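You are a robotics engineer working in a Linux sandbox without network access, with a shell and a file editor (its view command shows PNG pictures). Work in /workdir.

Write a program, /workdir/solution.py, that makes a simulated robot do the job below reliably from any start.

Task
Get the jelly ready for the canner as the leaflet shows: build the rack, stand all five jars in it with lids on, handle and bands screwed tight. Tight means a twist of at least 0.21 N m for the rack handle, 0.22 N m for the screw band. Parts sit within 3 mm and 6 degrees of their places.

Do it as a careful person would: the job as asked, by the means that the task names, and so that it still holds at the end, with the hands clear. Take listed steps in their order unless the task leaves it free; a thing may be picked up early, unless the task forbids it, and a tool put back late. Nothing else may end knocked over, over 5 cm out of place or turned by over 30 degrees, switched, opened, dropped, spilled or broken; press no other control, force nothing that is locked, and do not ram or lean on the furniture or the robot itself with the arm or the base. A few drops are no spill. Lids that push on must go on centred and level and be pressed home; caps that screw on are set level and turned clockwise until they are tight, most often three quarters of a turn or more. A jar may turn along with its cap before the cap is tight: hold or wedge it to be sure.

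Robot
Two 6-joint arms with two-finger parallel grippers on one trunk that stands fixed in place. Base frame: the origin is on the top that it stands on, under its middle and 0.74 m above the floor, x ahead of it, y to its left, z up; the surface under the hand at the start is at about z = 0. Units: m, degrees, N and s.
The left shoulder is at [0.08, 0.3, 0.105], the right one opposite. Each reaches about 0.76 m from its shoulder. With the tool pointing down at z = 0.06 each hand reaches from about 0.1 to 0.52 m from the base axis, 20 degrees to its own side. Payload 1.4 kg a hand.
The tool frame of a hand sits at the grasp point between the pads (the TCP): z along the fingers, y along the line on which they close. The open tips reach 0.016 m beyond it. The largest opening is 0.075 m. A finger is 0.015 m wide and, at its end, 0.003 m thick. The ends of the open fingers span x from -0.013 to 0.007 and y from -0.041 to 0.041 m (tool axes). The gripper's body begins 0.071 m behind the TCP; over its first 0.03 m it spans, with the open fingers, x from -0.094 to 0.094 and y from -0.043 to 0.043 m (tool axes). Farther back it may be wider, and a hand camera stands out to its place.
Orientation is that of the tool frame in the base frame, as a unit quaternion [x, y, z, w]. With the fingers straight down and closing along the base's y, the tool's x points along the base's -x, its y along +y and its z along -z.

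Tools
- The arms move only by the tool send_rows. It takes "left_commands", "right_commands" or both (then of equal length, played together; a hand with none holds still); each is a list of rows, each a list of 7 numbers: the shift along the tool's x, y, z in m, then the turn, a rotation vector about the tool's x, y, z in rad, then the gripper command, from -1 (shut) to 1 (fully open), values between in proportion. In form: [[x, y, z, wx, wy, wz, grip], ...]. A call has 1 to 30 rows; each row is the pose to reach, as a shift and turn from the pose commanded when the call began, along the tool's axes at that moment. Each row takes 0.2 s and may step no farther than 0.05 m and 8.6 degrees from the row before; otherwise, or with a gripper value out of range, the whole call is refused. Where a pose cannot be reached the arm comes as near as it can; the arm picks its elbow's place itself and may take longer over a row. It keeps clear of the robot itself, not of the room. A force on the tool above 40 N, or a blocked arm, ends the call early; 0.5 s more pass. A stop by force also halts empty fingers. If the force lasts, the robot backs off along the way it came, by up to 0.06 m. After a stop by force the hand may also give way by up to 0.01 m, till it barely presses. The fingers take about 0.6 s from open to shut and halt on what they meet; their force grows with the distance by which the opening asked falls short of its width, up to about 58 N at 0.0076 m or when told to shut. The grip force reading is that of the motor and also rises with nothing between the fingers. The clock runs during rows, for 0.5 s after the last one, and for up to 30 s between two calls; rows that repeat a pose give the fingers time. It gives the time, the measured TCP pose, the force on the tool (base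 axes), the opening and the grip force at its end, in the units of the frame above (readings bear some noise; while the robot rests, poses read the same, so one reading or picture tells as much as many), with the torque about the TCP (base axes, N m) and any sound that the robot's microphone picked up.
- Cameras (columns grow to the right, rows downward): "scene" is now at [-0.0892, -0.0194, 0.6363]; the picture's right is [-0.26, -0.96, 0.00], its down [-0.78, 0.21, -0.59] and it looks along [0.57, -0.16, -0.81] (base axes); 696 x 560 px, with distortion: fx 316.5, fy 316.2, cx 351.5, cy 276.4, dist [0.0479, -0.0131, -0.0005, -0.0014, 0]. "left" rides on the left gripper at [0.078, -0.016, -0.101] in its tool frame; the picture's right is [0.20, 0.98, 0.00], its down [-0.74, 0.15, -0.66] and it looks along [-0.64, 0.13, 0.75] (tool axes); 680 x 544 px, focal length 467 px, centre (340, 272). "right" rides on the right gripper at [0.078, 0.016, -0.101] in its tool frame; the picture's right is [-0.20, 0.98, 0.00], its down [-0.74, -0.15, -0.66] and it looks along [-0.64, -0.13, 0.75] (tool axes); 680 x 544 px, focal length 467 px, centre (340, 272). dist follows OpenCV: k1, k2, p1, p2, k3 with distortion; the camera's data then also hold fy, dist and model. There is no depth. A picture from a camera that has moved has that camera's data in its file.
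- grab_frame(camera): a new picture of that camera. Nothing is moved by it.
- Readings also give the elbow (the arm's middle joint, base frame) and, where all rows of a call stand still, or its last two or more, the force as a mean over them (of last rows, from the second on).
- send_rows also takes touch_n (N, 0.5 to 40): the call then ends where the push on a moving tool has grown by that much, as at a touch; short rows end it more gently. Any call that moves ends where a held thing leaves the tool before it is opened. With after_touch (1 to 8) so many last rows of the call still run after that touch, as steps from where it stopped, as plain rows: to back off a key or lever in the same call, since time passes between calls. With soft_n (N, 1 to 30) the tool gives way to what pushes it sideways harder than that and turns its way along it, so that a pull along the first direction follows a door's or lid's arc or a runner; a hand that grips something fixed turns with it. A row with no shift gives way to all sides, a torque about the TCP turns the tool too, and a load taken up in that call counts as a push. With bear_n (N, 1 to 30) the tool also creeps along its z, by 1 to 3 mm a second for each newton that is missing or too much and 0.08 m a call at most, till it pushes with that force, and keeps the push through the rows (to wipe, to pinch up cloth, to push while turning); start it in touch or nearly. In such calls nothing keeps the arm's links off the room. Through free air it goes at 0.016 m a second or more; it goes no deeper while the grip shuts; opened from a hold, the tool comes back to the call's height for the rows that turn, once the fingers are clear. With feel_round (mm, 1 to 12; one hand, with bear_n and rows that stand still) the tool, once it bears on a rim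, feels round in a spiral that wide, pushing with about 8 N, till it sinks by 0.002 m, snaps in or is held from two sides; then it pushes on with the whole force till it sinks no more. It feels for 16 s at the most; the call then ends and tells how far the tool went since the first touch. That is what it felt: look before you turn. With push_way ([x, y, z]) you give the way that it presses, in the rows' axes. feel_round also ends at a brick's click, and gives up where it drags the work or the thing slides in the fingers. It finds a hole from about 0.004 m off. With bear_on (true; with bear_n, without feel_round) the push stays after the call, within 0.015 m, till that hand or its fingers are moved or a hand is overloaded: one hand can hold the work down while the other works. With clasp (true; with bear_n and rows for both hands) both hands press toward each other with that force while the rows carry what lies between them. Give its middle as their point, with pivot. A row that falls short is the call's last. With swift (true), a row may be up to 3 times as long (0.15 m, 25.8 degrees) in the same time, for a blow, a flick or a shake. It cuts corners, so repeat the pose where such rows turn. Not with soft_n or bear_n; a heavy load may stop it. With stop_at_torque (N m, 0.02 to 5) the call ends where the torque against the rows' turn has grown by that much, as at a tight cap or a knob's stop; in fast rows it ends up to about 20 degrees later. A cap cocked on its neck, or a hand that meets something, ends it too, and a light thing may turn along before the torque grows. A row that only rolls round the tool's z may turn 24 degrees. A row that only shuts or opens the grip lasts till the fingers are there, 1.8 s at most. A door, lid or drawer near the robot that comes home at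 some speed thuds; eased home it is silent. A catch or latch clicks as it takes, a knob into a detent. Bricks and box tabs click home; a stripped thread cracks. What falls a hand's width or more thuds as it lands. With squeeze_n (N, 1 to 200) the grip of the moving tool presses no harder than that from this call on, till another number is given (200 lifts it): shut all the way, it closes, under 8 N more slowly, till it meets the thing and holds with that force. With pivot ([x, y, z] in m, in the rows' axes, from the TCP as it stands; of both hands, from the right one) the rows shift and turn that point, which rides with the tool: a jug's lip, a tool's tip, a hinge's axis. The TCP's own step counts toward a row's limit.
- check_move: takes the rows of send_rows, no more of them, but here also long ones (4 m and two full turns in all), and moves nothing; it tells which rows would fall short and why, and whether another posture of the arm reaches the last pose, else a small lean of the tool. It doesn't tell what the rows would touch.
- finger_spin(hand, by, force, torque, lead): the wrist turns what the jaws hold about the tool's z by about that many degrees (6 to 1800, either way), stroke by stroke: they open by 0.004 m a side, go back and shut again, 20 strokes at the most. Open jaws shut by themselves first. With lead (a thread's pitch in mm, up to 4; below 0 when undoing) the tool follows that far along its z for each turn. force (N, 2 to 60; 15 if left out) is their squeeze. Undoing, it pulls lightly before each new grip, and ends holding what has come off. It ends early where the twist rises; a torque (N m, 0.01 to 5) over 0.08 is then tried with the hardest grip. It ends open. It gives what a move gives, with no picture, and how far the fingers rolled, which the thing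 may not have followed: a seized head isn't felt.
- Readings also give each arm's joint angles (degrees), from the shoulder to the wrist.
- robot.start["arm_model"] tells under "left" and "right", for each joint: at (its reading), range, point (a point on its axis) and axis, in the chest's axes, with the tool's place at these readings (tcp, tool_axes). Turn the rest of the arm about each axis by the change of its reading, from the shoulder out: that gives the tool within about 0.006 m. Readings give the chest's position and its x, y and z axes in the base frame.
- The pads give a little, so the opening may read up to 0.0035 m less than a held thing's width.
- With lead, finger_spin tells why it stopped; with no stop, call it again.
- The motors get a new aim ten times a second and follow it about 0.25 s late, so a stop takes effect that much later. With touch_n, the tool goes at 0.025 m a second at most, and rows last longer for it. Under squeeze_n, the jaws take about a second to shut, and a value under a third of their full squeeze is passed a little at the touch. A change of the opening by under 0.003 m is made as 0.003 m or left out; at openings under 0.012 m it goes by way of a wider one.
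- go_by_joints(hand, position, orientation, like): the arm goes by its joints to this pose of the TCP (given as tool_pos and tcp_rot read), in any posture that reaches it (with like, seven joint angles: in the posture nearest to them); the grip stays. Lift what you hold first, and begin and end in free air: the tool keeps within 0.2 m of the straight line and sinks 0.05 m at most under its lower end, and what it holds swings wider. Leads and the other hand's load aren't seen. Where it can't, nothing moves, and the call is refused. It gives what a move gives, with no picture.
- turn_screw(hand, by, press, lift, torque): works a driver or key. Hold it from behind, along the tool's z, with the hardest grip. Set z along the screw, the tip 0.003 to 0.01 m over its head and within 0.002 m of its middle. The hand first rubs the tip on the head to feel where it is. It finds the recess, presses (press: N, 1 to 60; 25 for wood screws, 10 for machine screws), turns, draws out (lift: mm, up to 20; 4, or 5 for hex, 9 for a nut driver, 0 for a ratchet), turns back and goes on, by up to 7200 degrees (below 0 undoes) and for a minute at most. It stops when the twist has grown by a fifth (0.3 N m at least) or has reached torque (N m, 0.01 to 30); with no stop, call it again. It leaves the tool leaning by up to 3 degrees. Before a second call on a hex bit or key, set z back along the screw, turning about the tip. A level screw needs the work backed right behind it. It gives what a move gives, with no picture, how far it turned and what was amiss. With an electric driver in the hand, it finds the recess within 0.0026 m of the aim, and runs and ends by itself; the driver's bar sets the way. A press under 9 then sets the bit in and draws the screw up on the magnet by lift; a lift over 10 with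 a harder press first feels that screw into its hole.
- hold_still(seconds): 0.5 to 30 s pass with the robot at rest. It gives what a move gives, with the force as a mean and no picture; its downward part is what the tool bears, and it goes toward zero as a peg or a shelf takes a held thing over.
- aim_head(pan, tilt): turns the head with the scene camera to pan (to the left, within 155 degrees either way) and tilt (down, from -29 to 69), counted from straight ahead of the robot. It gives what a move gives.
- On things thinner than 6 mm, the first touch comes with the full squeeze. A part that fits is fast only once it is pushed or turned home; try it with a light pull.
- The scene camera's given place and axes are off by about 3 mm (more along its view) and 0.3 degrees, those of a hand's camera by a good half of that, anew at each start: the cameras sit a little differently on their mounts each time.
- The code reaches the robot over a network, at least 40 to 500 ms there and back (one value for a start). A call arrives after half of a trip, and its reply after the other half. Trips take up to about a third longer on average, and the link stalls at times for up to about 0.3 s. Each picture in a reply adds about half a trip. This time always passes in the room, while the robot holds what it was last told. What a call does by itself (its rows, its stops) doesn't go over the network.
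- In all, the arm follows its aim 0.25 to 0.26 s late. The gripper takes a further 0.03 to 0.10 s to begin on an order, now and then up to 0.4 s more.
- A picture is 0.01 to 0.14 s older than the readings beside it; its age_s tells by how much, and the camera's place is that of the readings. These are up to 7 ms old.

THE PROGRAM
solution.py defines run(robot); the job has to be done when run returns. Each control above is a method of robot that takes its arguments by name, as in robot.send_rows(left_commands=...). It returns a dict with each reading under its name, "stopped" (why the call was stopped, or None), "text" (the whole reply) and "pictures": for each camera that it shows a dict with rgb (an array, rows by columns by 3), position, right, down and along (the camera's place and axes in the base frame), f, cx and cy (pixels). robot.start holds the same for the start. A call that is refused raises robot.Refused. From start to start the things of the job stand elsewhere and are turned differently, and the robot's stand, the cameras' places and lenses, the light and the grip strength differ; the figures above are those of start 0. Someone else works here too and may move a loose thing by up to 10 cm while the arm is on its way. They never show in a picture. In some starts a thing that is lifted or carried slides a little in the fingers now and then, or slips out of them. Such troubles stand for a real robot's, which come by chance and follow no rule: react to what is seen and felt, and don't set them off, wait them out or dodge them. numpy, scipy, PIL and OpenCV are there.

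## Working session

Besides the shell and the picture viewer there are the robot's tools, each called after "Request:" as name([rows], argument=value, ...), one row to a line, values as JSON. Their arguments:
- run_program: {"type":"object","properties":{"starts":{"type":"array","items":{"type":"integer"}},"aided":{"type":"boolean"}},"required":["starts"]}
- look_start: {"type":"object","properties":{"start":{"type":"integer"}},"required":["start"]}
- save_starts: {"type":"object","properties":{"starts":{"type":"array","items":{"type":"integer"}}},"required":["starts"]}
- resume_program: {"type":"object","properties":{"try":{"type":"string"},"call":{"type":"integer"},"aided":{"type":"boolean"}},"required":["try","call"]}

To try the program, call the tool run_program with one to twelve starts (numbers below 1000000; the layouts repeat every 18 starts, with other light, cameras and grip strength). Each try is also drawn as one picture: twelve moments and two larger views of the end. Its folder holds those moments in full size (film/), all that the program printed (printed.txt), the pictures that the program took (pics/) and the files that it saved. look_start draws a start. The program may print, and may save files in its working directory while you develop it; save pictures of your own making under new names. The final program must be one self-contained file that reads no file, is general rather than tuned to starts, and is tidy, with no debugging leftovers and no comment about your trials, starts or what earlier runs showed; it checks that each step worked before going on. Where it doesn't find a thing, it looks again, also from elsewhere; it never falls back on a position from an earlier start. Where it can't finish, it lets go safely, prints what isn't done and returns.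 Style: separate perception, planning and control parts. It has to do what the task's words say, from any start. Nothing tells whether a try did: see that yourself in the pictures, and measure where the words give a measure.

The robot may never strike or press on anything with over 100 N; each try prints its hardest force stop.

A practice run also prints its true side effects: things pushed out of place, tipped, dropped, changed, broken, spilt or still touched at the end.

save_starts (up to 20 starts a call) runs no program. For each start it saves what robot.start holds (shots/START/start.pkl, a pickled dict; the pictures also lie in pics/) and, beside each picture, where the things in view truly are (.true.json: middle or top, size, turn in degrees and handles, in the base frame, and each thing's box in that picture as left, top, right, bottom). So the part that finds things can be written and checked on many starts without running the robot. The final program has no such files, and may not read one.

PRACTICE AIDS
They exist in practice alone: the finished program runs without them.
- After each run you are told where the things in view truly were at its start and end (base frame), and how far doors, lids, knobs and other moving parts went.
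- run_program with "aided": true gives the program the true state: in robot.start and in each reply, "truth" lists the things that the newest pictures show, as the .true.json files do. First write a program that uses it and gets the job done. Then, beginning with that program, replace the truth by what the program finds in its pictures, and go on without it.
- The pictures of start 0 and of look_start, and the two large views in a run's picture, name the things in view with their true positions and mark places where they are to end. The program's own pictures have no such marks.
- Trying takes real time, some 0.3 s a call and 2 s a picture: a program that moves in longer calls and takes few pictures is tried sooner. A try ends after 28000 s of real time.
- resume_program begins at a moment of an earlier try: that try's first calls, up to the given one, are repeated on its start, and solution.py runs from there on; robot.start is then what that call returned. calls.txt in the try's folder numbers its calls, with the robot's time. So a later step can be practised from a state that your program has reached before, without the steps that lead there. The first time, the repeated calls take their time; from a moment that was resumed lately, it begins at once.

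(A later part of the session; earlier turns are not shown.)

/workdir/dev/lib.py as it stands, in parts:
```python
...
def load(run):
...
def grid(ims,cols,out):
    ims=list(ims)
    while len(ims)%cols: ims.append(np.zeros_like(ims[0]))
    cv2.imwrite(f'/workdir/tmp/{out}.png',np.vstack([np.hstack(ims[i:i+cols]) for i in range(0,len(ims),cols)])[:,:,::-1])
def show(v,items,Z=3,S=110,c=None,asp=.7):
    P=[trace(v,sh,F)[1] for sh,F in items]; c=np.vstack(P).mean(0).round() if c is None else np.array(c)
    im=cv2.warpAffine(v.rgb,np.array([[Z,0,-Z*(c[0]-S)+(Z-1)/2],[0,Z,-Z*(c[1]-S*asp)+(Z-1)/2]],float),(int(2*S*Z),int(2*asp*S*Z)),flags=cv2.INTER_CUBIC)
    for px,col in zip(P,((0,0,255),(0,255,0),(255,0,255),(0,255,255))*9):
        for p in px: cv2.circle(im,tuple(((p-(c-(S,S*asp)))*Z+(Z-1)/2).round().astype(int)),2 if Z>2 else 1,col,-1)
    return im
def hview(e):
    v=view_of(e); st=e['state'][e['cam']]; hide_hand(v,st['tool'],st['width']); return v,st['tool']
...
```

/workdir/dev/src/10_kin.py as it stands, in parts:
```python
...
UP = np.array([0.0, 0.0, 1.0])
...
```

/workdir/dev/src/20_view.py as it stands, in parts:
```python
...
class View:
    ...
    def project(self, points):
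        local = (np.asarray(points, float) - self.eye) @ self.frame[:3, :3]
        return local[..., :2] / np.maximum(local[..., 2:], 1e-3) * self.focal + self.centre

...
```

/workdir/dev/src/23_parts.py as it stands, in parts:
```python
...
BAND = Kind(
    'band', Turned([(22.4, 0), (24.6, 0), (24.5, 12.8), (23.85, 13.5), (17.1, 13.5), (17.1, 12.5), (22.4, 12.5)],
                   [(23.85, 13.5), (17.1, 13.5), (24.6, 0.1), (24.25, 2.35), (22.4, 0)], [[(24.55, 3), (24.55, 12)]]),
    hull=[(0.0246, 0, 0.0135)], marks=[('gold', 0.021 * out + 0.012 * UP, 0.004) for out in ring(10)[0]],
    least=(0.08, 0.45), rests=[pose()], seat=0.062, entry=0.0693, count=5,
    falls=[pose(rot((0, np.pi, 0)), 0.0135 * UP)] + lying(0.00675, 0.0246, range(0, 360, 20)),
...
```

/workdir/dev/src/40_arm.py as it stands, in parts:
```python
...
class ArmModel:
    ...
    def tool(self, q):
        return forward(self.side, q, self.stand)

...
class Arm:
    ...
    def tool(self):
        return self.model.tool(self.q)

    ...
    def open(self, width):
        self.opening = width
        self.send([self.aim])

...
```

Request:
run_program(starts=[0,2,4,5,7,8,10,11,12,13,14,15], aided=true)

```text
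start 0: the program ran to its end; ended at 904 s after 448 calls; force stops 0; side effects: none; picture: runs/040_start0/film.png
truly, at the start (base frame, m): canning rack plate middle [0.323, -0.193, 0.026], turned 8.0 degrees; rack spacer middle [0.484, -0.102, 0.013], turned -142.0 degrees; jar divider middle [0.406, -0.475, 0.015], turned -90.0 degrees; small jelly jar middle [0.472, 0.203, 0.039], turned -90.0 degrees; flat jar lid middle [0.397, 0.027, 0.019], turned -90.0 degrees; small jelly jar middle [0.472, 0.115, 0.039], turned -90.0 degrees; flat jar lid middle [0.322, 0.203, 0.019], turned -90.0 degrees; small jelly jar middle [0.495, 0.01, 0.039], turned 158.0 degrees; flat jar lid middle [0.322, 0.115, 0.019], turned -90.0 degrees; small jelly jar middle [0.397, 0.203, 0.039], turned -90.0 degrees; flat jar lid middle [0.322, 0.027, 0.019], turned -90.0 degrees; small jelly jar middle [0.397, 0.115, 0.039], turned -90.0 degrees; flat jar lid middle [0.247, 0.203, 0.019], turned -90.0 degrees; screw band middle [0.141, 0.092, 0.007], turned 70.0 degrees; screw band middle [0.147, 0.004, 0.007], turned -56.0 degrees; screw band middle [0.254, -0.546, 0.015], turned 3.0 degrees
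truly, at the end (base frame, m): canning rack plate middle [0.322, -0.193, 0.026], turned 8.0 degrees; rack spacer middle [0.322, -0.193, 0.019], turned -126.0 degrees; jar divider middle [0.327, -0.19, 0.039], turned -60.0 degrees; small jelly jar middle [0.472, 0.203, 0.039], turned -90.0 degrees; flat jar lid middle [0.414, -0.448, 0.033], turned -120.0 degrees; small jelly jar middle [0.472, 0.115, 0.039], turned -90.0 degrees; flat jar lid middle [0.322, 0.203, 0.019], turned -90.0 degrees; small jelly jar middle [0.495, 0.01, 0.039], turned 158.0 degrees; flat jar lid middle [0.322, 0.115, 0.019], turned -90.0 degrees; small jelly jar middle [0.397, 0.203, 0.039], turned -90.0 degrees; flat jar lid middle [0.41, -0.446, 0.033], turned -119.0 degrees; small jelly jar middle [0.384, -0.431, 0.034], turned -119.0 degrees; flat jar lid middle [0.247, 0.203, 0.019], turned -90.0 degrees; rack handle middle [0.322, -0.193, 0.107], turned -160.0 degrees; screw band middle [0.141, 0.092, 0.007], turned 70.0 degrees; screw band middle [0.147, 0.004, 0.007], turned -56.0 degrees
Setback: the right arm finds no free way.
Setback: the lid doesn't sit well.
Setback: the band or its place doesn't show.
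Setback: the band is not where it was.
Setback: the band or its place doesn't show.
Setback: the band or its place doesn't show.
t=904 real=1542

start 2: the program ran to its end; ended at 551 s after 288 calls; force stops 0; side effects: none; picture: runs/040_start2/film.png
truly, at the start (base frame, m): canning rack plate middle [0.345, -0.128, 0.026], turned -2.0 degrees; rack spacer middle [0.394, -0.289, 0.021], turned 89.0 degrees; jar divider middle [0.396, -0.416, 0.015], turned -90.0 degrees; small jelly jar middle [0.472, 0.253, 0.039], turned -90.0 degrees; flat jar lid middle [0.397, 0.077, 0.019], turned -90.0 degrees; small jelly jar middle [0.472, 0.165, 0.039], turned -90.0 degrees; flat jar lid middle [0.322, 0.253, 0.019], turned -90.0 degrees; small jelly jar middle [0.472, 0.077, 0.039], turned -90.0 degrees; flat jar lid middle [0.322, 0.165, 0.019], turned -90.0 degrees; small jelly jar middle [0.397, 0.253, 0.039], turned -90.0 degrees; flat jar lid middle [0.322, 0.077, 0.019], turned -90.0 degrees; small jelly jar middle [0.397, 0.165, 0.039], turned -90.0 degrees; flat jar lid middle [0.247, 0.253, 0.019], turned -90.0 degrees; rack handle middle [0.476, -0.528, 0.064], turned -90.0 degrees; screw band middle [0.199, 0.17, 0.012], turned 175.0 degrees; screw band middle [0.15, 0.085, 0.007], turned -103.0 degrees
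truly, at the end (base frame, m): canning rack plate middle [0.345, -0.129, 0.026], turned -2.0 degrees; rack spacer middle [0.346, -0.128, 0.019], turned 122.0 degrees; jar divider middle [0.352, -0.127, 0.039], turned -74.0 degrees; small jelly jar middle [0.472, 0.253, 0.039], turned -90.0 degrees; flat jar lid middle [0.397, 0.077, 0.019], turned -90.0 degrees; small jelly jar middle [0.472, 0.165, 0.039], turned -90.0 degrees; flat jar lid middle [0.322, 0.253, 0.019], turned -90.0 degrees; small jelly jar middle [0.472, 0.077, 0.039], turned -90.0 degrees; flat jar lid middle [0.322, 0.165, 0.019], turned -90.0 degrees; small jelly jar middle [0.397, 0.253, 0.039], turned -90.0 degrees; flat jar lid middle [0.299, -0.391, 0.01], turned 146.0 degrees; small jelly jar middle [0.262, -0.309, 0.034], turned 161.0 degrees; flat jar lid middle [0.247, 0.253, 0.019], turned -90.0 degrees; rack handle middle [0.345, -0.129, 0.107], turned -100.0 degrees; screw band middle [0.199, 0.17, 0.012], turned 175.0 degrees; screw band middle [0.1, 0.009, 0.007], turned -112.0 degrees
Setback: the band or its place doesn't show.
Setback: the band or its place doesn't show.
Setback: no room to set the band down.
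Setback: no room to set the band down.
Setback: no room to set the band down.
Setback: no room to set the band down.
Setback: no room to set the band down.
Setback: no room to set the band down.
Setback: the band or its place doesn't show.
Setback: the band is not where it was.
t=551 real=804

start 4: the program ran to its end; ended at 514 s after 316 calls; force stops 3, the hardest at 49 N; side effects: jr band4 is still touched; jr glass4 is still touched; picture: runs/040_start4/film.png
truly, at the start (base frame, m): canning rack plate middle [0.356, -0.132, 0.026], turned -90.0 degrees; rack spacer middle [0.498, -0.215, 0.013], turned -44.0 degrees; jar divider middle [0.406, -0.425, 0.015], turned -90.0 degrees; small jelly jar middle [0.497, 0.236, 0.039], turned 167.0 degrees; flat jar lid middle [0.404, 0.059, 0.019], turned -88.0 degrees; small jelly jar middle [0.494, 0.114, 0.039], turned -90.0 degrees; flat jar lid middle [0.324, 0.232, 0.019], turned -88.0 degrees; small jelly jar middle [0.487, 0.036, 0.039], turned 109.0 degrees; flat jar lid middle [0.326, 0.144, 0.019], turned -88.0 degrees; small jelly jar middle [0.399, 0.235, 0.039], turned -88.0 degrees; flat jar lid middle [0.329, 0.056, 0.019], turned -88.0 degrees; small jelly jar middle [0.417, 0.132, 0.039], turned 177.0 degrees; flat jar lid middle [0.249, 0.23, 0.019], turned -88.0 degrees; screw band middle [0.094, 0.027, 0.007], turned -166.0 degrees; screw band middle [0.064, 0.156, 0.007], turned 142.0 degrees; screw band middle [0.254, -0.302, 0.015], turned -34.0 degrees
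truly, at the end (base frame, m): canning rack plate middle [0.356, -0.133, 0.026], turned -91.0 degrees; rack spacer middle [0.357, -0.133, 0.019], turned -21.0 degrees; jar divider middle [0.358, -0.126, 0.039], turned -16.0 degrees; small jelly jar middle [0.497, 0.236, 0.039], turned 167.0 degrees; flat jar lid middle [0.404, 0.059, 0.019], turned -88.0 degrees; small jelly jar middle [0.494, 0.114, 0.039], turned -90.0 degrees; flat jar lid middle [0.324, 0.232, 0.019], turned -88.0 degrees; small jelly jar middle [0.487, 0.036, 0.039], turned 109.0 degrees; flat jar lid middle [0.326, 0.144, 0.019], turned -88.0 degrees; small jelly jar middle [0.399, 0.235, 0.039], turned -88.0 degrees; flat jar lid middle [0.329, 0.056, 0.019], turned -88.0 degrees; small jelly jar middle [0.178, -0.088, 0.026], turned -62.0 degrees; flat jar lid middle [0.116, -0.06, 0.002], turned 109.0 degrees; screw band middle [0.094, 0.027, 0.007], turned -166.0 degrees; screw band middle [0.064, 0.156, 0.007], turned 142.0 degrees; screw band middle [0.244, 0.014, 0.015], turned -71.0 degrees
Setback: the spacer lies otherwise than it seemed to.
Setback: the band or its place doesn't show.
Setback: the right arm was stopped: stopped in row 1 (right hand): the force on the tool passed its limit at 42 N (the readings are from after the stop); the commanded pose is now the measured one.
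Setback: no room to set the band down.
Setback: no room to set the band down.
Setback: no room to set the band down.
Setback: no room to set the band down.
Setback: no room to set the band down.
Setback: the band or its place doesn't show.
Setback: the band or its place doesn't show.
Setback: the right arm was stopped: stopped in row 20 (right hand): the force on the tool passed its limit at 49 N (the readings are from after the stop); the commanded pose is now the measured one.
Setback: the right arm was stopped: stopped in row 5 (right hand): the force on the tool passed its limit at 46 N (the readings are from after the stop); the commanded pose is now the measured one.
Setback: no room to set the band down.
Setback: no room to set the band down.
Setback: no room to set the band down.
Setback: no room to set the band down.
t=514 real=875

start 5: the program ran to its end; ended at 611 s after 319 calls; force stops 0; side effects: none; picture: runs/040_start5/film.png
truly, at the start (base frame, m): canning rack plate middle [0.358, 0.164, 0.026], turned -84.0 degrees; rack spacer middle [0.502, 0.064, 0.013], turned 107.0 degrees; jar divider middle [0.406, -0.125, 0.015], turned -90.0 degrees; small jelly jar middle [0.509, 0.556, 0.039], turned -12.0 degrees; flat jar lid middle [0.397, 0.377, 0.019], turned -90.0 degrees; small jelly jar middle [0.486, 0.449, 0.039], turned -169.0 degrees; flat jar lid middle [0.322, 0.553, 0.019], turned -90.0 degrees; small jelly jar middle [0.493, 0.348, 0.039], turned -43.0 degrees; flat jar lid middle [0.322, 0.465, 0.019], turned -90.0 degrees; small jelly jar middle [0.397, 0.553, 0.039], turned -90.0 degrees; flat jar lid middle [0.322, 0.377, 0.019], turned -90.0 degrees; small jelly jar middle [0.389, 0.438, 0.039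], turned 179.0 degrees; flat jar lid middle [0.247, 0.553, 0.019], turned -90.0 degrees; rack handle middle [0.335, -0.258, 0.016], turned -133.0 degrees; screw band middle [0.061, 0.549, 0.007], turned 25.0 degrees; screw band middle [0.238, 0.333, 0.015], turned 34.0 degrees
truly, at the end (base frame, m): canning rack plate middle [0.357, 0.164, 0.026], turned -84.0 degrees; rack spacer middle [0.357, 0.164, 0.019], turned 82.0 degrees; jar divider middle [0.364, 0.165, 0.039], turned -80.0 degrees; small jelly jar middle [0.509, 0.556, 0.039], turned -12.0 degrees; flat jar lid middle [0.397, 0.377, 0.019], turned -90.0 degrees; small jelly jar middle [0.486, 0.449, 0.039], turned -170.0 degrees; flat jar lid middle [0.322, 0.553, 0.019], turned -90.0 degrees; small jelly jar middle [0.493, 0.348, 0.039], turned -43.0 degrees; flat jar lid middle [0.236, 0.1, 0.023], turned -132.0 degrees; small jelly jar middle [0.397, 0.553, 0.039], turned -90.0 degrees; flat jar lid middle [0.322, 0.377, 0.019], turned -90.0 degrees; small jelly jar middle [0.213, 0.128, 0.026], turned 46.0 degrees; flat jar lid middle [0.247, 0.553, 0.019], turned -90.0 degrees; rack handle middle [0.357, 0.164, 0.107], turned -106.0 degrees; screw band middle [0.143, 0.057, 0.007], turned -136.0 degrees; screw band middle [0.24, 0.097, 0.024], turned 49.0 degrees
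Setback: the spacer lies otherwise than it seemed to.
Setback: the band or its place doesn't show.
Setback: the band or its place doesn't show.
Setback: the band or its place doesn't show.
Setback: the band or its place doesn't show.
t=611 real=935

start 7: the program ran to its end; ended at 569 s after 340 calls; force stops 0; side effects: none; picture: runs/040_start7/film.png
truly, at the start (base frame, m): canning rack plate middle [0.303, -0.18, 0.026], turned 105.0 degrees; rack spacer middle [0.5, -0.215, 0.013], turned -22.0 degrees; jar divider middle [0.406, -0.475, 0.015], turned -90.0 degrees; small jelly jar middle [0.472, 0.203, 0.039], turned -90.0 degrees; flat jar lid middle [0.397, 0.027, 0.019], turned -90.0 degrees; small jelly jar middle [0.524, 0.118, 0.036], turned -106.0 degrees; flat jar lid middle [0.322, 0.203, 0.019], turned -90.0 degrees; small jelly jar middle [0.484, -0.074, 0.031], turned 70.0 degrees; flat jar lid middle [0.322, 0.115, 0.019], turned -90.0 degrees; small jelly jar middle [0.397, 0.203, 0.039], turned -90.0 degrees; flat jar lid middle [0.322, 0.027, 0.019], turned -90.0 degrees; small jelly jar middle [0.397, 0.115, 0.039], turned -90.0 degrees; flat jar lid middle [0.247, 0.203, 0.019], turned -90.0 degrees; screw band middle [0.149, 0.153, 0.007], turned -24.0 degrees; screw band middle [0.205, 0.024, 0.013], turned -78.0 degrees; screw band middle [0.145, -0.412, 0.007], turned 9.0 degrees
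truly, at the end (base frame, m): canning rack plate middle [0.303, -0.179, 0.026], turned 105.0 degrees; rack spacer middle [0.303, -0.18, 0.019], turned -66.0 degrees; jar divider middle [0.308, -0.174, 0.039], turned -38.0 degrees; small jelly jar middle [0.472, 0.203, 0.039], turned -90.0 degrees; flat jar lid middle [0.397, 0.027, 0.019], turned -90.0 degrees; small jelly jar middle [0.524, 0.118, 0.036], turned -106.0 degrees; flat jar lid middle [0.322, 0.203, 0.019], turned -90.0 degrees; small jelly jar middle [0.47, -0.21, 0.031], turned 145.0 degrees; flat jar lid middle [0.322, 0.115, 0.019], turned -90.0 degrees; small jelly jar middle [0.397, 0.203, 0.039], turned -90.0 degrees; flat jar lid middle [0.47, -0.211, 0.062], turned 7.0 degrees; small jelly jar middle [0.397, 0.115, 0.039], turned -90.0 degrees; flat jar lid middle [0.247, 0.203, 0.019], turned -90.0 degrees; rack handle middle [0.303, -0.179, 0.107], turned -105.0 degrees; screw band middle [0.149, 0.153, 0.007], turned -24.0 degrees; screw band middle [0.309, -0.387, 0.015], turned -159.0 degrees
Setback: the spacer lies otherwise than it seemed to.
Setback: the band or its place doesn't show.
Setback: the band or its place doesn't show.
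Setback: the band or its place doesn't show.
Setback: the band or its place doesn't show.
t=569 real=975

start 8: the program ran to its end; ended at 616 s after 329 calls; force stops 0; side effects: none; picture: runs/040_start8/film.png
truly, at the start (base frame, m): canning rack plate middle [0.345, 0.257, 0.026], turned -93.0 degrees; rack spacer middle [0.504, 0.241, 0.013], turned -130.0 degrees; jar divider middle [0.393, 0.016, 0.015], turned -100.0 degrees; small jelly jar middle [0.472, 0.653, 0.039], turned -90.0 degrees; flat jar lid middle [0.397, 0.477, 0.019], turned -90.0 degrees; small jelly jar middle [0.472, 0.565, 0.039], turned -90.0 degrees; flat jar lid middle [0.322, 0.653, 0.019], turned -90.0 degrees; small jelly jar middle [0.497, 0.396, 0.031], turned -101.0 degrees; flat jar lid middle [0.322, 0.565, 0.019], turned -90.0 degrees; small jelly jar middle [0.397, 0.653, 0.039], turned -90.0 degrees; flat jar lid middle [0.322, 0.477, 0.019], turned -90.0 degrees; small jelly jar middle [0.397, 0.565, 0.039], turned -90.0 degrees; flat jar lid middle [0.247, 0.653, 0.019], turned -90.0 degrees; rack handle middle [0.495, -0.14, 0.064], turned -87.0 degrees; screw band middle [0.13, 0.478, 0.007], turned -138.0 degrees; screw band middle [0.236, 0.441, 0.015], turned -131.0 degrees
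truly, at the end (base frame, m): canning rack plate middle [0.353, 0.243, 0.026], turned -92.0 degrees; rack spacer middle [0.353, 0.244, 0.019], turned -129.0 degrees; jar divider middle [0.359, 0.242, 0.039], turned -98.0 degrees; small jelly jar middle [0.472, 0.653, 0.039], turned -90.0 degrees; flat jar lid middle [0.398, 0.477, 0.019], turned -80.0 degrees; small jelly jar middle [0.472, 0.565, 0.039], turned -90.0 degrees; flat jar lid middle [0.322, 0.653, 0.019], turned -90.0 degrees; small jelly jar middle [0.497, 0.396, 0.031], turned -101.0 degrees; flat jar lid middle [0.322, 0.565, 0.019], turned -90.0 degrees; small jelly jar middle [0.397, 0.653, 0.039], turned -90.0 degrees; flat jar lid middle [0.063, 0.16, 0.004], turned -109.0 degrees; small jelly jar middle [0.131, 0.115, 0.026], turned 94.0 degrees; flat jar lid middle [0.247, 0.653, 0.019], turned -90.0 degrees; rack handle middle [0.353, 0.243, 0.107], turned -96.0 degrees; screw band middle [0.063, 0.159, 0.007], turned -41.0 degrees; screw band middle [0.123, 0.2, 0.007], turned -172.0 degrees
Setback: the lid doesn't go into its place.
Setback: the band or its place doesn't show.
Setback: the band or its place doesn't show.
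Setback: the band is not where it was.
Setback: the band or its place doesn't show.
t=616 real=944

start 10: the program ran to its end; ended at 591 s after 344 calls; force stops 0; side effects: none; picture: runs/040_start10/film.png
truly, at the start (base frame, m): canning rack plate middle [0.382, -0.161, 0.026], turned -93.0 degrees; rack spacer middle [0.439, -0.304, 0.013], turned 128.0 degrees; jar divider middle [0.406, -0.475, 0.015], turned -90.0 degrees; small jelly jar middle [0.472, 0.203, 0.039], turned -90.0 degrees; flat jar lid middle [0.397, 0.027, 0.019], turned -90.0 degrees; small jelly jar middle [0.488, 0.087, 0.039], turned -66.0 degrees; flat jar lid middle [0.322, 0.203, 0.019], turned -90.0 degrees; small jelly jar middle [0.488, -0.004, 0.039], turned -159.0 degrees; flat jar lid middle [0.322, 0.115, 0.019], turned -90.0 degrees; small jelly jar middle [0.397, 0.203, 0.039], turned -90.0 degrees; flat jar lid middle [0.322, 0.027, 0.019], turned -90.0 degrees; small jelly jar middle [0.397, 0.115, 0.039], turned -90.0 degrees; flat jar lid middle [0.247, 0.203, 0.019], turned -90.0 degrees; rack handle middle [0.39, -0.629, 0.013], turned -91.0 degrees; screw band middle [0.045, 0.137, 0.007], turned 159.0 degrees; screw band middle [0.123, 0.035, 0.007], turned 126.0 degrees
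truly, at the end (base frame, m): canning rack plate middle [0.382, -0.161, 0.026], turned -93.0 degrees; rack spacer middle [0.382, -0.161, 0.019], turned 147.0 degrees; jar divider middle [0.384, -0.155, 0.039], turned -20.0 degrees; small jelly jar middle [0.472, 0.203, 0.039], turned -90.0 degrees; flat jar lid middle [0.397, 0.027, 0.019], turned -90.0 degrees; small jelly jar middle [0.488, 0.087, 0.039], turned -66.0 degrees; flat jar lid middle [0.322, 0.203, 0.019], turned -90.0 degrees; small jelly jar middle [0.488, -0.004, 0.039], turned -159.0 degrees; flat jar lid middle [0.322, 0.115, 0.019], turned -90.0 degrees; small jelly jar middle [0.397, 0.203, 0.039], turned -90.0 degrees; small jelly jar middle [0.097, -0.062, 0.026], turned -17.0 degrees; flat jar lid middle [0.247, 0.203, 0.019], turned -90.0 degrees; rack handle middle [0.382, -0.161, 0.107], turned 153.0 degrees; screw band middle [0.045, 0.137, 0.007], turned 159.0 degrees; screw band middle [0.088, -0.092, 0.026], turned -17.0 degrees; screw band middle [0.309, -0.382, 0.015], turned -104.0 degrees
Setback: the band or its place doesn't show.
Setback: the band is not where it was.
Setback: the band or its place doesn't show.
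Setback: the band or its place doesn't show.
t=591 real=964

start 11: the program ran to its end; ended at 749 s after 426 calls; force stops 0; side effects: none; picture: runs/040_start11/film.png
truly, at the start (base frame, m): canning rack plate middle [0.347, -0.164, 0.026], turned -94.0 degrees; rack spacer middle [0.471, -0.304, 0.013], turned -176.0 degrees; jar divider middle [0.406, -0.475, 0.015], turned -90.0 degrees; small jelly jar middle [0.472, 0.203, 0.039], turned -90.0 degrees; flat jar lid middle [0.397, 0.027, 0.019], turned -90.0 degrees; small jelly jar middle [0.505, 0.107, 0.039], turned -84.0 degrees; flat jar lid middle [0.322, 0.203, 0.019], turned -90.0 degrees; small jelly jar middle [0.502, 0.017, 0.039], turned 89.0 degrees; flat jar lid middle [0.322, 0.115, 0.019], turned -90.0 degrees; small jelly jar middle [0.397, 0.203, 0.039], turned -90.0 degrees; flat jar lid middle [0.322, 0.027, 0.019], turned -90.0 degrees; small jelly jar middle [0.397, 0.115, 0.039], turned -90.0 degrees; flat jar lid middle [0.247, 0.203, 0.019], turned -90.0 degrees; rack handle middle [0.42, -0.627, 0.013], turned -103.0 degrees; screw band middle [0.122, 0.028, 0.007], turned -136.0 degrees; screw band middle [0.252, 0.132, 0.015], turned 130.0 degrees
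truly, at the end (base frame, m): canning rack plate middle [0.347, -0.164, 0.026], turned -94.0 degrees; rack spacer middle [0.347, -0.164, 0.019], turned -150.0 degrees; jar divider middle [0.348, -0.158, 0.039], turned -20.0 degrees; small jelly jar middle [0.472, 0.203, 0.039], turned -90.0 degrees; flat jar lid middle [0.397, 0.027, 0.019], turned -90.0 degrees; small jelly jar middle [0.505, 0.107, 0.039], turned -84.0 degrees; flat jar lid middle [0.322, 0.203, 0.019], turned -90.0 degrees; small jelly jar middle [0.502, 0.017, 0.039], turned 89.0 degrees; flat jar lid middle [0.322, 0.115, 0.019], turned -90.0 degrees; small jelly jar middle [0.397, 0.203, 0.039], turned -90.0 degrees; flat jar lid middle [0.469, -0.439, 0.033], turned -119.0 degrees; small jelly jar middle [0.443, -0.424, 0.034], turned -119.0 degrees; flat jar lid middle [0.247, 0.203, 0.019], turned -90.0 degrees; rack handle middle [0.347, -0.164, 0.107], turned 160.0 degrees; screw band middle [0.178, -0.209, 0.007], turned -176.0 degrees; screw band middle [0.252, 0.132, 0.015], turned 130.0 degrees
Setback: the handle is not where it was.
Setback: the right arm finds no free way.
Setback: the band or its place doesn't show.
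Setback: the band or its place doesn't show.
Setback: the band is not where it was.
Setback: the band or its place doesn't show.
t=749 real=1198

start 12: the program ran to its end; ended at 1132 s after 495 calls; force stops 0; side effects: none; picture: runs/040_start12/film.png
truly, at the start (base frame, m): canning rack plate middle [0.3, 0.02, 0.026], turned -90.0 degrees; rack spacer middle [0.452, 0.012, 0.013], turned 37.0 degrees; jar divider middle [0.356, -0.275, 0.015], turned -90.0 degrees; small jelly jar middle [0.422, 0.403, 0.039], turned -90.0 degrees; flat jar lid middle [0.347, 0.227, 0.019], turned -90.0 degrees; small jelly jar middle [0.422, 0.315, 0.039], turned -90.0 degrees; flat jar lid middle [0.272, 0.403, 0.019], turned -90.0 degrees; small jelly jar middle [0.435, 0.201, 0.039], turned -62.0 degrees; flat jar lid middle [0.272, 0.315, 0.019], turned -90.0 degrees; small jelly jar middle [0.347, 0.403, 0.039], turned -90.0 degrees; flat jar lid middle [0.272, 0.227, 0.019], turned -90.0 degrees; small jelly jar middle [0.347, 0.315, 0.039], turned -90.0 degrees; rack handle middle [0.421, -0.41, 0.018], turned -83.0 degrees; screw band middle [0.153, 0.278, 0.013], turned -61.0 degrees; screw band middle [0.182, 0.195, 0.015], turned 57.0 degrees; screw band middle [0.102, -0.154, 0.007], turned -113.0 degrees
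truly, at the end (base frame, m): canning rack plate middle [0.3, 0.019, 0.026], turned -90.0 degrees; rack spacer middle [0.3, 0.02, 0.019], turned -10.0 degrees; jar divider middle [0.302, 0.026, 0.039], turned -22.0 degrees; small jelly jar middle [0.422, 0.403, 0.039], turned -90.0 degrees; flat jar lid middle [0.347, 0.227, 0.019], turned -90.0 degrees; small jelly jar middle [0.422, 0.315, 0.039], turned -90.0 degrees; flat jar lid middle [0.272, 0.403, 0.019], turned -90.0 degrees; small jelly jar middle [0.435, 0.201, 0.039], turned -62.0 degrees; flat jar lid middle [0.272, 0.315, 0.019], turned -90.0 degrees; small jelly jar middle [0.347, 0.403, 0.039], turned -90.0 degrees; flat jar lid middle [0.37, -0.256, 0.07], turned 13.0 degrees; small jelly jar middle [0.37, -0.256, 0.039], turned -97.0 degrees; flat jar lid middle [0.197, 0.403, 0.019], turned -90.0 degrees; rack handle middle [0.3, 0.019, 0.107], turned 63.0 degrees; screw band middle [0.153, 0.278, 0.013], turned -61.0 degrees; screw band middle [0.135, 0.074, 0.007], turned 37.0 degrees
Setback: the right arm finds no free way.
Setback: the divider is not where it was.
Setback: the handle is not where it was.
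Setback: the band or its place doesn't show.
Setback: the band is not where it was.
Setback: the band or its place doesn't show.
Setback: the band or its place doesn't show.
t=1132 real=1726

start 13: the program ran to its end; ended at 628 s after 341 calls; force stops 0; side effects: none; picture: runs/040_start13/film.png
truly, at the start (base frame, m): canning rack plate middle [0.35, -0.13, 0.026], turned -90.0 degrees; rack spacer middle [0.493, -0.05, 0.013], turned 115.0 degrees; jar divider middle [0.406, -0.425, 0.015], turned -90.0 degrees; small jelly jar middle [0.523, 0.265, 0.037], turned -10.0 degrees; flat jar lid middle [0.397, 0.077, 0.019], turned -90.0 degrees; small jelly jar middle [0.472, 0.165, 0.039], turned -90.0 degrees; flat jar lid middle [0.322, 0.253, 0.019], turned -90.0 degrees; small jelly jar middle [0.466, 0.033, 0.039], turned -5.0 degrees; flat jar lid middle [0.322, 0.165, 0.019], turned -90.0 degrees; small jelly jar middle [0.389, 0.237, 0.039], turned 161.0 degrees; flat jar lid middle [0.322, 0.077, 0.019], turned -90.0 degrees; small jelly jar middle [0.397, 0.165, 0.039], turned -90.0 degrees; flat jar lid middle [0.247, 0.253, 0.019], turned -90.0 degrees; screw band middle [0.146, 0.02, 0.007], turned -145.0 degrees; screw band middle [0.164, 0.219, 0.007], turned -147.0 degrees; screw band middle [0.247, -0.337, 0.015], turned -90.0 degrees
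truly, at the end (base frame, m): canning rack plate middle [0.35, -0.129, 0.026], turned -90.0 degrees; rack spacer middle [0.351, -0.128, 0.019], turned 111.0 degrees; jar divider middle [0.354, -0.123, 0.039], turned -35.0 degrees; small jelly jar middle [0.523, 0.265, 0.037], turned -10.0 degrees; flat jar lid middle [0.397, 0.077, 0.019], turned -90.0 degrees; small jelly jar middle [0.472, 0.165, 0.039], turned -90.0 degrees; flat jar lid middle [0.322, 0.253, 0.019], turned -90.0 degrees; small jelly jar middle [0.176, -0.165, 0.031], turned 105.0 degrees; flat jar lid middle [0.322, 0.165, 0.019], turned -90.0 degrees; small jelly jar middle [0.389, 0.237, 0.039], turned 161.0 degrees; flat jar lid middle [0.322, 0.077, 0.019], turned -90.0 degrees; small jelly jar middle [0.397, 0.165, 0.039], turned -90.0 degrees; flat jar lid middle [0.247, 0.253, 0.019], turned -90.0 degrees; rack handle middle [0.35, -0.129, 0.107], turned -127.0 degrees; screw band middle [0.146, 0.02, 0.007], turned -145.0 degrees; screw band middle [0.164, 0.219, 0.007], turned -147.0 degrees
Setback: the spacer lies otherwise than it seemed to.
Setback: the jar doesn't go into its place.
Setback: the jar doesn't go into its place.
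Setback: the jar doesn't go into its place.
Setback: the jar doesn't go into its place.
t=628 real=967

start 14: the program ran to its end; ended at 523 s after 281 calls; force stops 0; side effects: none; picture: runs/040_start14/film.png
truly, at the start (base frame, m): canning rack plate middle [0.353, -0.119, 0.026], turned 178.0 degrees; rack spacer middle [0.398, -0.267, 0.013], turned -32.0 degrees; jar divider middle [0.406, -0.425, 0.015], turned -90.0 degrees; small jelly jar middle [0.526, 0.253, 0.036], turned 93.0 degrees; flat jar lid middle [0.397, 0.077, 0.019], turned -90.0 degrees; small jelly jar middle [0.489, 0.167, 0.039], turned -60.0 degrees; flat jar lid middle [0.322, 0.253, 0.019], turned -90.0 degrees; small jelly jar middle [0.485, 0.061, 0.039], turned -144.0 degrees; flat jar lid middle [0.322, 0.165, 0.019], turned -90.0 degrees; small jelly jar middle [0.383, 0.242, 0.039], turned -92.0 degrees; flat jar lid middle [0.322, 0.077, 0.019], turned -90.0 degrees; small jelly jar middle [0.397, 0.165, 0.039], turned -90.0 degrees; flat jar lid middle [0.247, 0.253, 0.019], turned -90.0 degrees; rack handle middle [0.486, -0.537, 0.064], turned -90.0 degrees; screw band middle [0.087, 0.143, 0.007], turned 47.0 degrees; screw band middle [0.2, 0.1, 0.013], turned -127.0 degrees
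truly, at the end (base frame, m): canning rack plate middle [0.353, -0.119, 0.026], turned 178.0 degrees; rack spacer middle [0.352, -0.119, 0.019], turned -8.0 degrees; jar divider middle [0.356, -0.113, 0.039], turned -34.0 degrees; small jelly jar middle [0.526, 0.253, 0.036], turned 93.0 degrees; flat jar lid middle [0.397, -0.066, 0.074], turned -135.0 degrees; small jelly jar middle [0.489, 0.167, 0.039], turned -60.0 degrees; flat jar lid middle [0.322, 0.253, 0.019], turned -90.0 degrees; small jelly jar middle [0.485, 0.061, 0.039], turned -144.0 degrees; flat jar lid middle [0.321, 0.077, 0.019], turned -120.0 degrees; small jelly jar middle [0.383, 0.242, 0.039], turned -92.0 degrees; flat jar lid middle [0.409, -0.073, 0.07], turned -133.0 degrees; small jelly jar middle [0.39, -0.064, 0.037], turned 79.0 degrees; flat jar lid middle [0.247, 0.253, 0.019], turned -90.0 degrees; rack handle middle [0.353, -0.119, 0.107], turned -97.0 degrees; screw band middle [0.087, 0.143, 0.007], turned 47.0 degrees; screw band middle [0.2, 0.1, 0.013], turned -127.0 degrees
Setback: the lid doesn't sit well.
Setback: the lid doesn't go into its place.
Setback: the lid doesn't sit well.
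Setback: the lid or its place doesn't show.
t=523 real=802

start 15: the program ran to its end; ended at 641 s after 367 calls; force stops 0; side effects: none; picture: runs/040_start15/film.png
truly, at the start (base frame, m): canning rack plate middle [0.322, 0.055, 0.026], turned -107.0 degrees; rack spacer middle [0.496, 0.069, 0.013], turned -45.0 degrees; jar divider middle [0.406, -0.225, 0.015], turned -90.0 degrees; small jelly jar middle [0.493, 0.461, 0.039], turned -79.0 degrees; flat jar lid middle [0.399, 0.279, 0.019], turned -90.0 degrees; small jelly jar middle [0.492, 0.356, 0.039], turned -69.0 degrees; flat jar lid middle [0.324, 0.454, 0.019], turned -90.0 degrees; small jelly jar middle [0.474, 0.279, 0.039], turned -90.0 degrees; flat jar lid middle [0.324, 0.366, 0.019], turned -90.0 degrees; small jelly jar middle [0.399, 0.455, 0.039], turned -90.0 degrees; flat jar lid middle [0.324, 0.278, 0.019], turned -90.0 degrees; small jelly jar middle [0.399, 0.367, 0.039], turned -90.0 degrees; flat jar lid middle [0.249, 0.454, 0.019], turned -90.0 degrees; rack handle middle [0.486, -0.337, 0.064], turned -90.0 degrees; screw band middle [0.202, 0.374, 0.013], turned -79.0 degrees; screw band middle [0.216, 0.236, 0.012], turned -133.0 degrees
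truly, at the end (base frame, m): canning rack plate middle [0.322, 0.055, 0.026], turned -107.0 degrees; rack spacer middle [0.322, 0.055, 0.019], turned -68.0 degrees; jar divider middle [0.323, 0.061, 0.04], turned -9.0 degrees; small jelly jar middle [0.176, -0.04, 0.031], turned -169.0 degrees; flat jar lid middle [0.399, 0.279, 0.019], turned -90.0 degrees; small jelly jar middle [0.492, 0.356, 0.039], turned -69.0 degrees; flat jar lid middle [0.324, 0.454, 0.019], turned -90.0 degrees; small jelly jar middle [0.474, 0.279, 0.039], turned -90.0 degrees; flat jar lid middle [0.324, 0.366, 0.019], turned -90.0 degrees; small jelly jar middle [0.399, 0.455, 0.039], turned -90.0 degrees; flat jar lid middle [0.324, 0.278, 0.019], turned -90.0 degrees; small jelly jar middle [0.192, 0.152, 0.031], turned 170.0 degrees; flat jar lid middle [0.249, 0.454, 0.019], turned -90.0 degrees; rack handle middle [0.287, -0.003, 0.039], turned 27.0 degrees; screw band middle [0.202, 0.374, 0.013], turned -79.0 degrees; screw band middle [0.216, 0.236, 0.012], turned -133.0 degrees
Setback: the jar doesn't go into its place.
Setback: the jar doesn't go into its place.
Setback: the jar doesn't go into its place.
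Setback: the jar doesn't go into its place.
t=641 real=968
```

```bash
cd /workdir; for s in 0 2 4 5 7 8 10 11 12; do echo "== $s"; grep -A14 -m1 "in hand band" runs/040_start$s/notes.txt | grep "TRIAL\| lid \|lowered\|END" | cut -c1-190 | head -4; done
```

```text
== 0
  479 #225 p59 lid fit=0.63 moved=(1.2 -0.6 0.4|-0.1 0.3 0.0) T[lid -2,+2 z70 y-155 t0] T[jel -1,+2 z6 y-167 t0]
  481 #227 p60 lid fit=0.55 moved=(1.1 -0.6 0.3|-0.0 0.3 0.0) T[lid -3,+3 z70 y-155 t0] T[jel -1,+3 z6 y-167 t0]
  496 #233 p60 lowered sunk=-2.12 off=[2.7 0.9] T[ban -221,+245 z0 y-56 t0]
  496 #234 p61 TRIAL k=0 tilt=15 s1=-2.12 s2=-2.12 lid0=0 off=[2.7 0.9] band=(0, 0) T[lid -1,+4 z65 y-74 t0] T[jel +7,+3 z6 y-167 t0]
== 2
  359 #186 p48 lid fit=0.82 moved=(0.0 -0.2 0.0|0.4 -0.3 0.0) T[lid -1,-2 z66 y-21 t0] T[jel -2,-1 z6 y-160 t0]
  375 #194 p48 lowered sunk=1.85 off=[-0.68 0.35] T[ban -135,+194 z0 y-103 t0]
  377 #196 p49 TRIAL k=0 tilt=15 s1=1.85 s2=3.63 lid0=0 off=[-1.98 1.01] band=(0, 0) T[lid -4,+3 z65 y-25 t4] T[jel -5,+8 z6 y-161 t4]
== 4
  349 #208 p56 lid fit=0.76 moved=(-0.1 -0.1 -0.2|0.3 -0.0 0.0) T[lid +0,+0 z66 y-124 t0] T[jel +1,+0 z6 y151 t0]
  359 #213 p56 lowered sunk=4.23 off=[-0.07 0.09] T[ban -210,+199 z0 y-166 t0]
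  360 #215 p57 TRIAL k=0 tilt=6 s1=4.23 s2=5.09 lid0=0 off=[-1.11 0.63] band=(0, 0) T[lid +0,+2 z66 y-122 t0] T[jel -1,-2 z6 y152 t0]
  364 #218 p58 lid fit=0.79 moved=(-0.2 0.1 -0.0|-0.1 -0.0 0.0) T[lid +1,+1 z66 y-122 t0] T[jel -0,-0 z6 y152 t0]
== 5
  379 #194 p54 lid fit=0.79 moved=(-0.0 -0.1 -0.0|0.1 -0.0 -0.0) T[lid -2,-0 z66 y-81 t0] T[jel -1,-0 z6 y114 t0]
  384 #195 p54 lowered sunk=2.24 off=[-0.86 0.33] T[ban -2,+0 z60 y60 t10]
  386 #197 p55 TRIAL k=0 tilt=10 s1=2.24 s2=4.22 lid0=0 off=[-0.93 1.70] band=(62, 2) T[lid -2,+3 z65 y-80 t2] T[jel +2,+6 z6 y114 t2]
== 7
  340 #192 p53 lid fit=0.74 moved=(-0.6 0.9 -0.4|0.5 0.4 -0.0) T[lid -3,+2 z66 y-44 t0] T[jel -3,+2 z6 y95 t0]
  341 #194 p54 lid fit=0.83 moved=(-0.1 0.1 0.0|0.2 -0.1 -0.0) T[lid -3,+3 z66 y-44 t0] T[jel -4,+2 z6 y95 t0]
  352 #199 p54 lowered sunk=-2.37 off=[1.55 1.19] T[ban -163,+228 z-2 y-78 t17]
  352 #200 p55 TRIAL k=0 tilt=10 s1=-2.37 s2=-2.37 lid0=0 off=[1.55 1.19] band=(-2, 17) T[lid -4,+4 z65 y-44 t0] T[jel +0,-1 z6 y96 t0]
== 8
  403 #223 p58 lid fit=0.80 moved=(-0.1 -0.1 -0.0|0.1 -0.0 -0.0) T[lid -6,+1 z66 y-12 t0] T[jel -6,+2 z6 y-160 t0]
  415 #229 p58 lowered sunk=1.36 off=[0.12 0.39] T[ban -6,+1 z61 y-81 t9]
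  417 #231 p59 TRIAL k=0 tilt=10 s1=1.36 s2=3.94 lid0=0 off=[0.53 1.28] band=(62, 1) T[lid -6,+3 z65 y-12 t1] T[jel -6,+8 z6 y-160 t1]
== 10
  406 #237 p58 lid fit=0.85 moved=(-0.1 0.0 -0.0|-0.2 0.2 -0.0) T[lid -2,-1 z66 y-97 t0] T[jel -2,-1 z6 y-155 t0]
  415 #241 p58 lowered sunk=-2.86 off=[1.03 0.45] T[ban -1,+1 z67 y167 t5]
  415 #242 p59 TRIAL k=0 tilt=6 s1=-2.86 s2=-2.86 lid0=0 off=[1.03 0.45] band=(67, 5) T[lid -3,+0 z65 y-97 t7] T[jel -3,+3 z6 y-155 t0]
  418 #245 p60 lid fit=0.84 moved=(-0.1 -0.1 0.0|-0.0 0.3 -0.0) T[lid -2,-1 z66 y-98 t0] T[jel -2,-1 z6 y-155 t0]
== 11
  460 #247 p68 lid fit=0.71 moved=(0.1 0.0 -0.1|0.3 -0.0 -0.0) T[lid -1,+2 z66 y-105 t0] T[jel -1,+1 z6 y57 t0]
  474 #254 p68 lowered sunk=2.17 off=[-0.41 0.42] T[ban -159,+300 z8 y130 t0]
  476 #256 p69 TRIAL k=0 tilt=15 s1=2.17 s2=-1.57 lid0=0 off=[-1.42 0.69] band=(8, 0) T[lid +1,+1 z65 y-104 t2] T[jel +8,-2 z6 y57 t0]
  479 #259 p70 lid fit=0.73 moved=(0.0 -0.0 -0.0|0.0 0.2 -0.0) T[lid -1,+1 z65 y-104 t0] T[jel -1,+1 z6 y57 t0]
== 12
  697 #289 p70 lid fit=0.75 moved=(0.5 0.1 -0.1|0.1 -0.0 -0.0) T[lid +0,-1 z66 y133 t0] T[jel +0,-1 z6 y33 t0]
  700 #291 p71 lid fit=0.77 moved=(0.3 0.0 -0.1|0.1 -0.1 0.0) T[lid +1,-1 z66 y133 t0] T[jel +1,-1 z6 y33 t0]
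  709 #294 p71 lowered sunk=-3.18 off=[-0.27 0.85] T[ban +0,+1 z69 y46 t5]
  709 #295 p72 TRIAL k=0 tilt=6 s1=-3.18 s2=-3.18 lid0=0 off=[-0.27 0.85] band=(69, 5) T[lid +1,-0 z65 y134 t5] T[jel -2,+2 z6 y33 t0]
```

```bash
cd /workdir; for s in 0 2 4 5 7 8 10 11 12; do echo "== $s"; grep "TRIAL" runs/040_start$s/notes.txt | cut -c1-190 | head -4; done; cat > tmp/a.py <<'EOF'
exec(open('/workdir/dev/lib.py').read())
ims=[]
for r,k in ((2,49),(2,50),(5,55),(5,56),(0,61),(7,55),(7,56),(11,69)):
    log,P=load('040_start%d'%r) if r!=0 else load('040_start0'); e=P[k]; v,tool=hview(e); c=e['state'][e['cam']]['cargo'][1]
    ims.append(show(v,[(BAND.shape,tool@c)],2,100,c=v.project((tool@c)[:3,3]-.015*UP),asp=1.15))
grid(ims,4,'o')
EOF
python3 tmp/a.py
```

```text
== 0
  496 #234 p61 TRIAL k=0 tilt=15 s1=-2.12 s2=-2.12 lid0=0 off=[2.7 0.9] band=(0, 0) T[lid -1,+4 z65 y-74 t0] T[jel +7,+3 z6 y-167 t0]
  525 #250 p64 TRIAL k=1 tilt=6 s1=-4.19 s2=-4.19 lid0=0 off=[2.8 0.5] band=(0, 0) T[lid -0,+2 z65 y-74 t0] T[jel +3,+1 z6 y-167 t0]
  548 #263 p66 TRIAL k=2 tilt=10 s1=-4.67 s2=-4.67 lid0=0 off=[1.24 0.14] band=(0, 0) T[lid +3,+2 z68 y-149 t6] T[jel -0,+1 z6 y-167 t0]
  568 #274 p68 TRIAL k=3 tilt=0 s1=-6.43 s2=-6.43 lid0=0 off=[0.21 0.25] band=(0, 0) T[lid -0,+2 z65 y-73 t0] T[jel -8,+2 z6 y-166 t0]
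== 2
  377 #196 p49 TRIAL k=0 tilt=15 s1=1.85 s2=3.63 lid0=0 off=[-1.98 1.01] band=(0, 0) T[lid -4,+3 z65 y-25 t4] T[jel -5,+8 z6 y-161 t4]
== 4
  360 #215 p57 TRIAL k=0 tilt=6 s1=4.23 s2=5.09 lid0=0 off=[-1.11 0.63] band=(0, 0) T[lid +0,+2 z66 y-122 t0] T[jel -1,-2 z6 y152 t0]
  377 #226 p59 TRIAL k=1 tilt=10 s1=3.12 s2=5.21 lid0=0 off=[-1.3 -2.8] band=(0, 0) T[lid -1,-3 z65 y-123 t1] T[jel -0,-8 z6 y151 t1]
== 5
  386 #197 p55 TRIAL k=0 tilt=10 s1=2.24 s2=4.22 lid0=0 off=[-0.93 1.70] band=(62, 2) T[lid -2,+3 z65 y-80 t2] T[jel +2,+6 z6 y114 t2]
== 7
  352 #200 p55 TRIAL k=0 tilt=10 s1=-2.37 s2=-2.37 lid0=0 off=[1.55 1.19] band=(-2, 17) T[lid -4,+4 z65 y-44 t0] T[jel +0,-1 z6 y96 t0]
  362 #208 p58 TRIAL k=1 tilt=0 s1=4.04 s2=4.04 lid0=0 off=[0.20 -1.23] band=(-2, 17) T[lid -3,+3 z66 y-44 t0] T[jel -3,+2 z6 y95 t0]
  374 #215 p60 TRIAL k=2 tilt=15 s1=2.07 s2=4.14 lid0=0 off=[0.97 -0.71] band=(-2, 17) T[lid -1,+1 z66 y-41 t0] T[jel +1,-1 z6 y96 t0]
  389 #226 p63 TRIAL k=3 tilt=6 s1=4.29 s2=5.73 lid0=0 off=[-0.88 -0.70] band=(-2, 17) T[lid -5,+1 z65 y-42 t0] T[jel -5,+2 z6 y96 t0]
== 8
  417 #231 p59 TRIAL k=0 tilt=10 s1=1.36 s2=3.94 lid0=0 off=[0.53 1.28] band=(62, 1) T[lid -6,+3 z65 y-12 t1] T[jel -6,+8 z6 y-160 t1]
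== 10
  415 #242 p59 TRIAL k=0 tilt=6 s1=-2.86 s2=-2.86 lid0=0 off=[1.03 0.45] band=(67, 5) T[lid -3,+0 z65 y-97 t7] T[jel -3,+3 z6 y-155 t0]
  428 #251 p61 TRIAL k=1 tilt=10 s1=3.40 s2=4.86 lid0=0 off=[-0.31 1.41] band=(62, 2) T[lid -2,+2 z65 y-99 t2] T[jel -5,+6 z6 y-156 t2]
== 11
  476 #256 p69 TRIAL k=0 tilt=15 s1=2.17 s2=-1.57 lid0=0 off=[-1.42 0.69] band=(8, 0) T[lid +1,+1 z65 y-104 t2] T[jel +8,-2 z6 y57 t0]
  492 #268 p72 TRIAL k=1 tilt=6 s1=1.22 s2=4.17 lid0=0 off=[-0.64 0.00] band=(8, 0) T[lid +0,+2 z66 y-104 t0] T[jel +3,-1 z6 y57 t0]
  507 #277 p74 TRIAL k=2 tilt=10 s1=0.87 s2=-0.33 lid0=0 off=[-0.68 0.57] band=(8, 0) T[lid +1,+0 z65 y-105 t1] T[jel +5,-1 z6 y57 t0]
  524 #289 p76 TRIAL k=3 tilt=0 s1=4.14 s2=4.14 lid0=0 off=[-0.87 0.03] band=(8, 0) T[lid +0,+0 z66 y-105 t0] T[jel -1,+1 z6 y57 t0]
== 12
  709 #295 p72 TRIAL k=0 tilt=6 s1=-3.18 s2=-3.18 lid0=0 off=[-0.27 0.85] band=(69, 5) T[lid +1,-0 z65 y134 t5] T[jel -2,+2 z6 y33 t0]
  727 #304 p74 TRIAL k=1 tilt=10 s1=0.23 s2=3.28 lid0=0 off=[-1.22 1.54] band=(65, 0) T[lid -2,+2 z66 y134 t0] T[jel -5,+6 z6 y33 t0]
  741 #311 p76 TRIAL k=2 tilt=0 s1=-0.40 s2=-0.40 lid0=0 off=[0.73 0.01] band=(69, 0) T[lid -1,+1 z65 y134 t0] T[jel -1,-0 z6 y33 t0]
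  767 #324 p78 TRIAL k=3 tilt=15 s1=1.58 s2=2.66 lid0=0 off=[-0.71 1.17] band=(65, 1) T[lid -1,+1 z66 y135 t0] T[jel -6,+7 z6 y33 t0]
```

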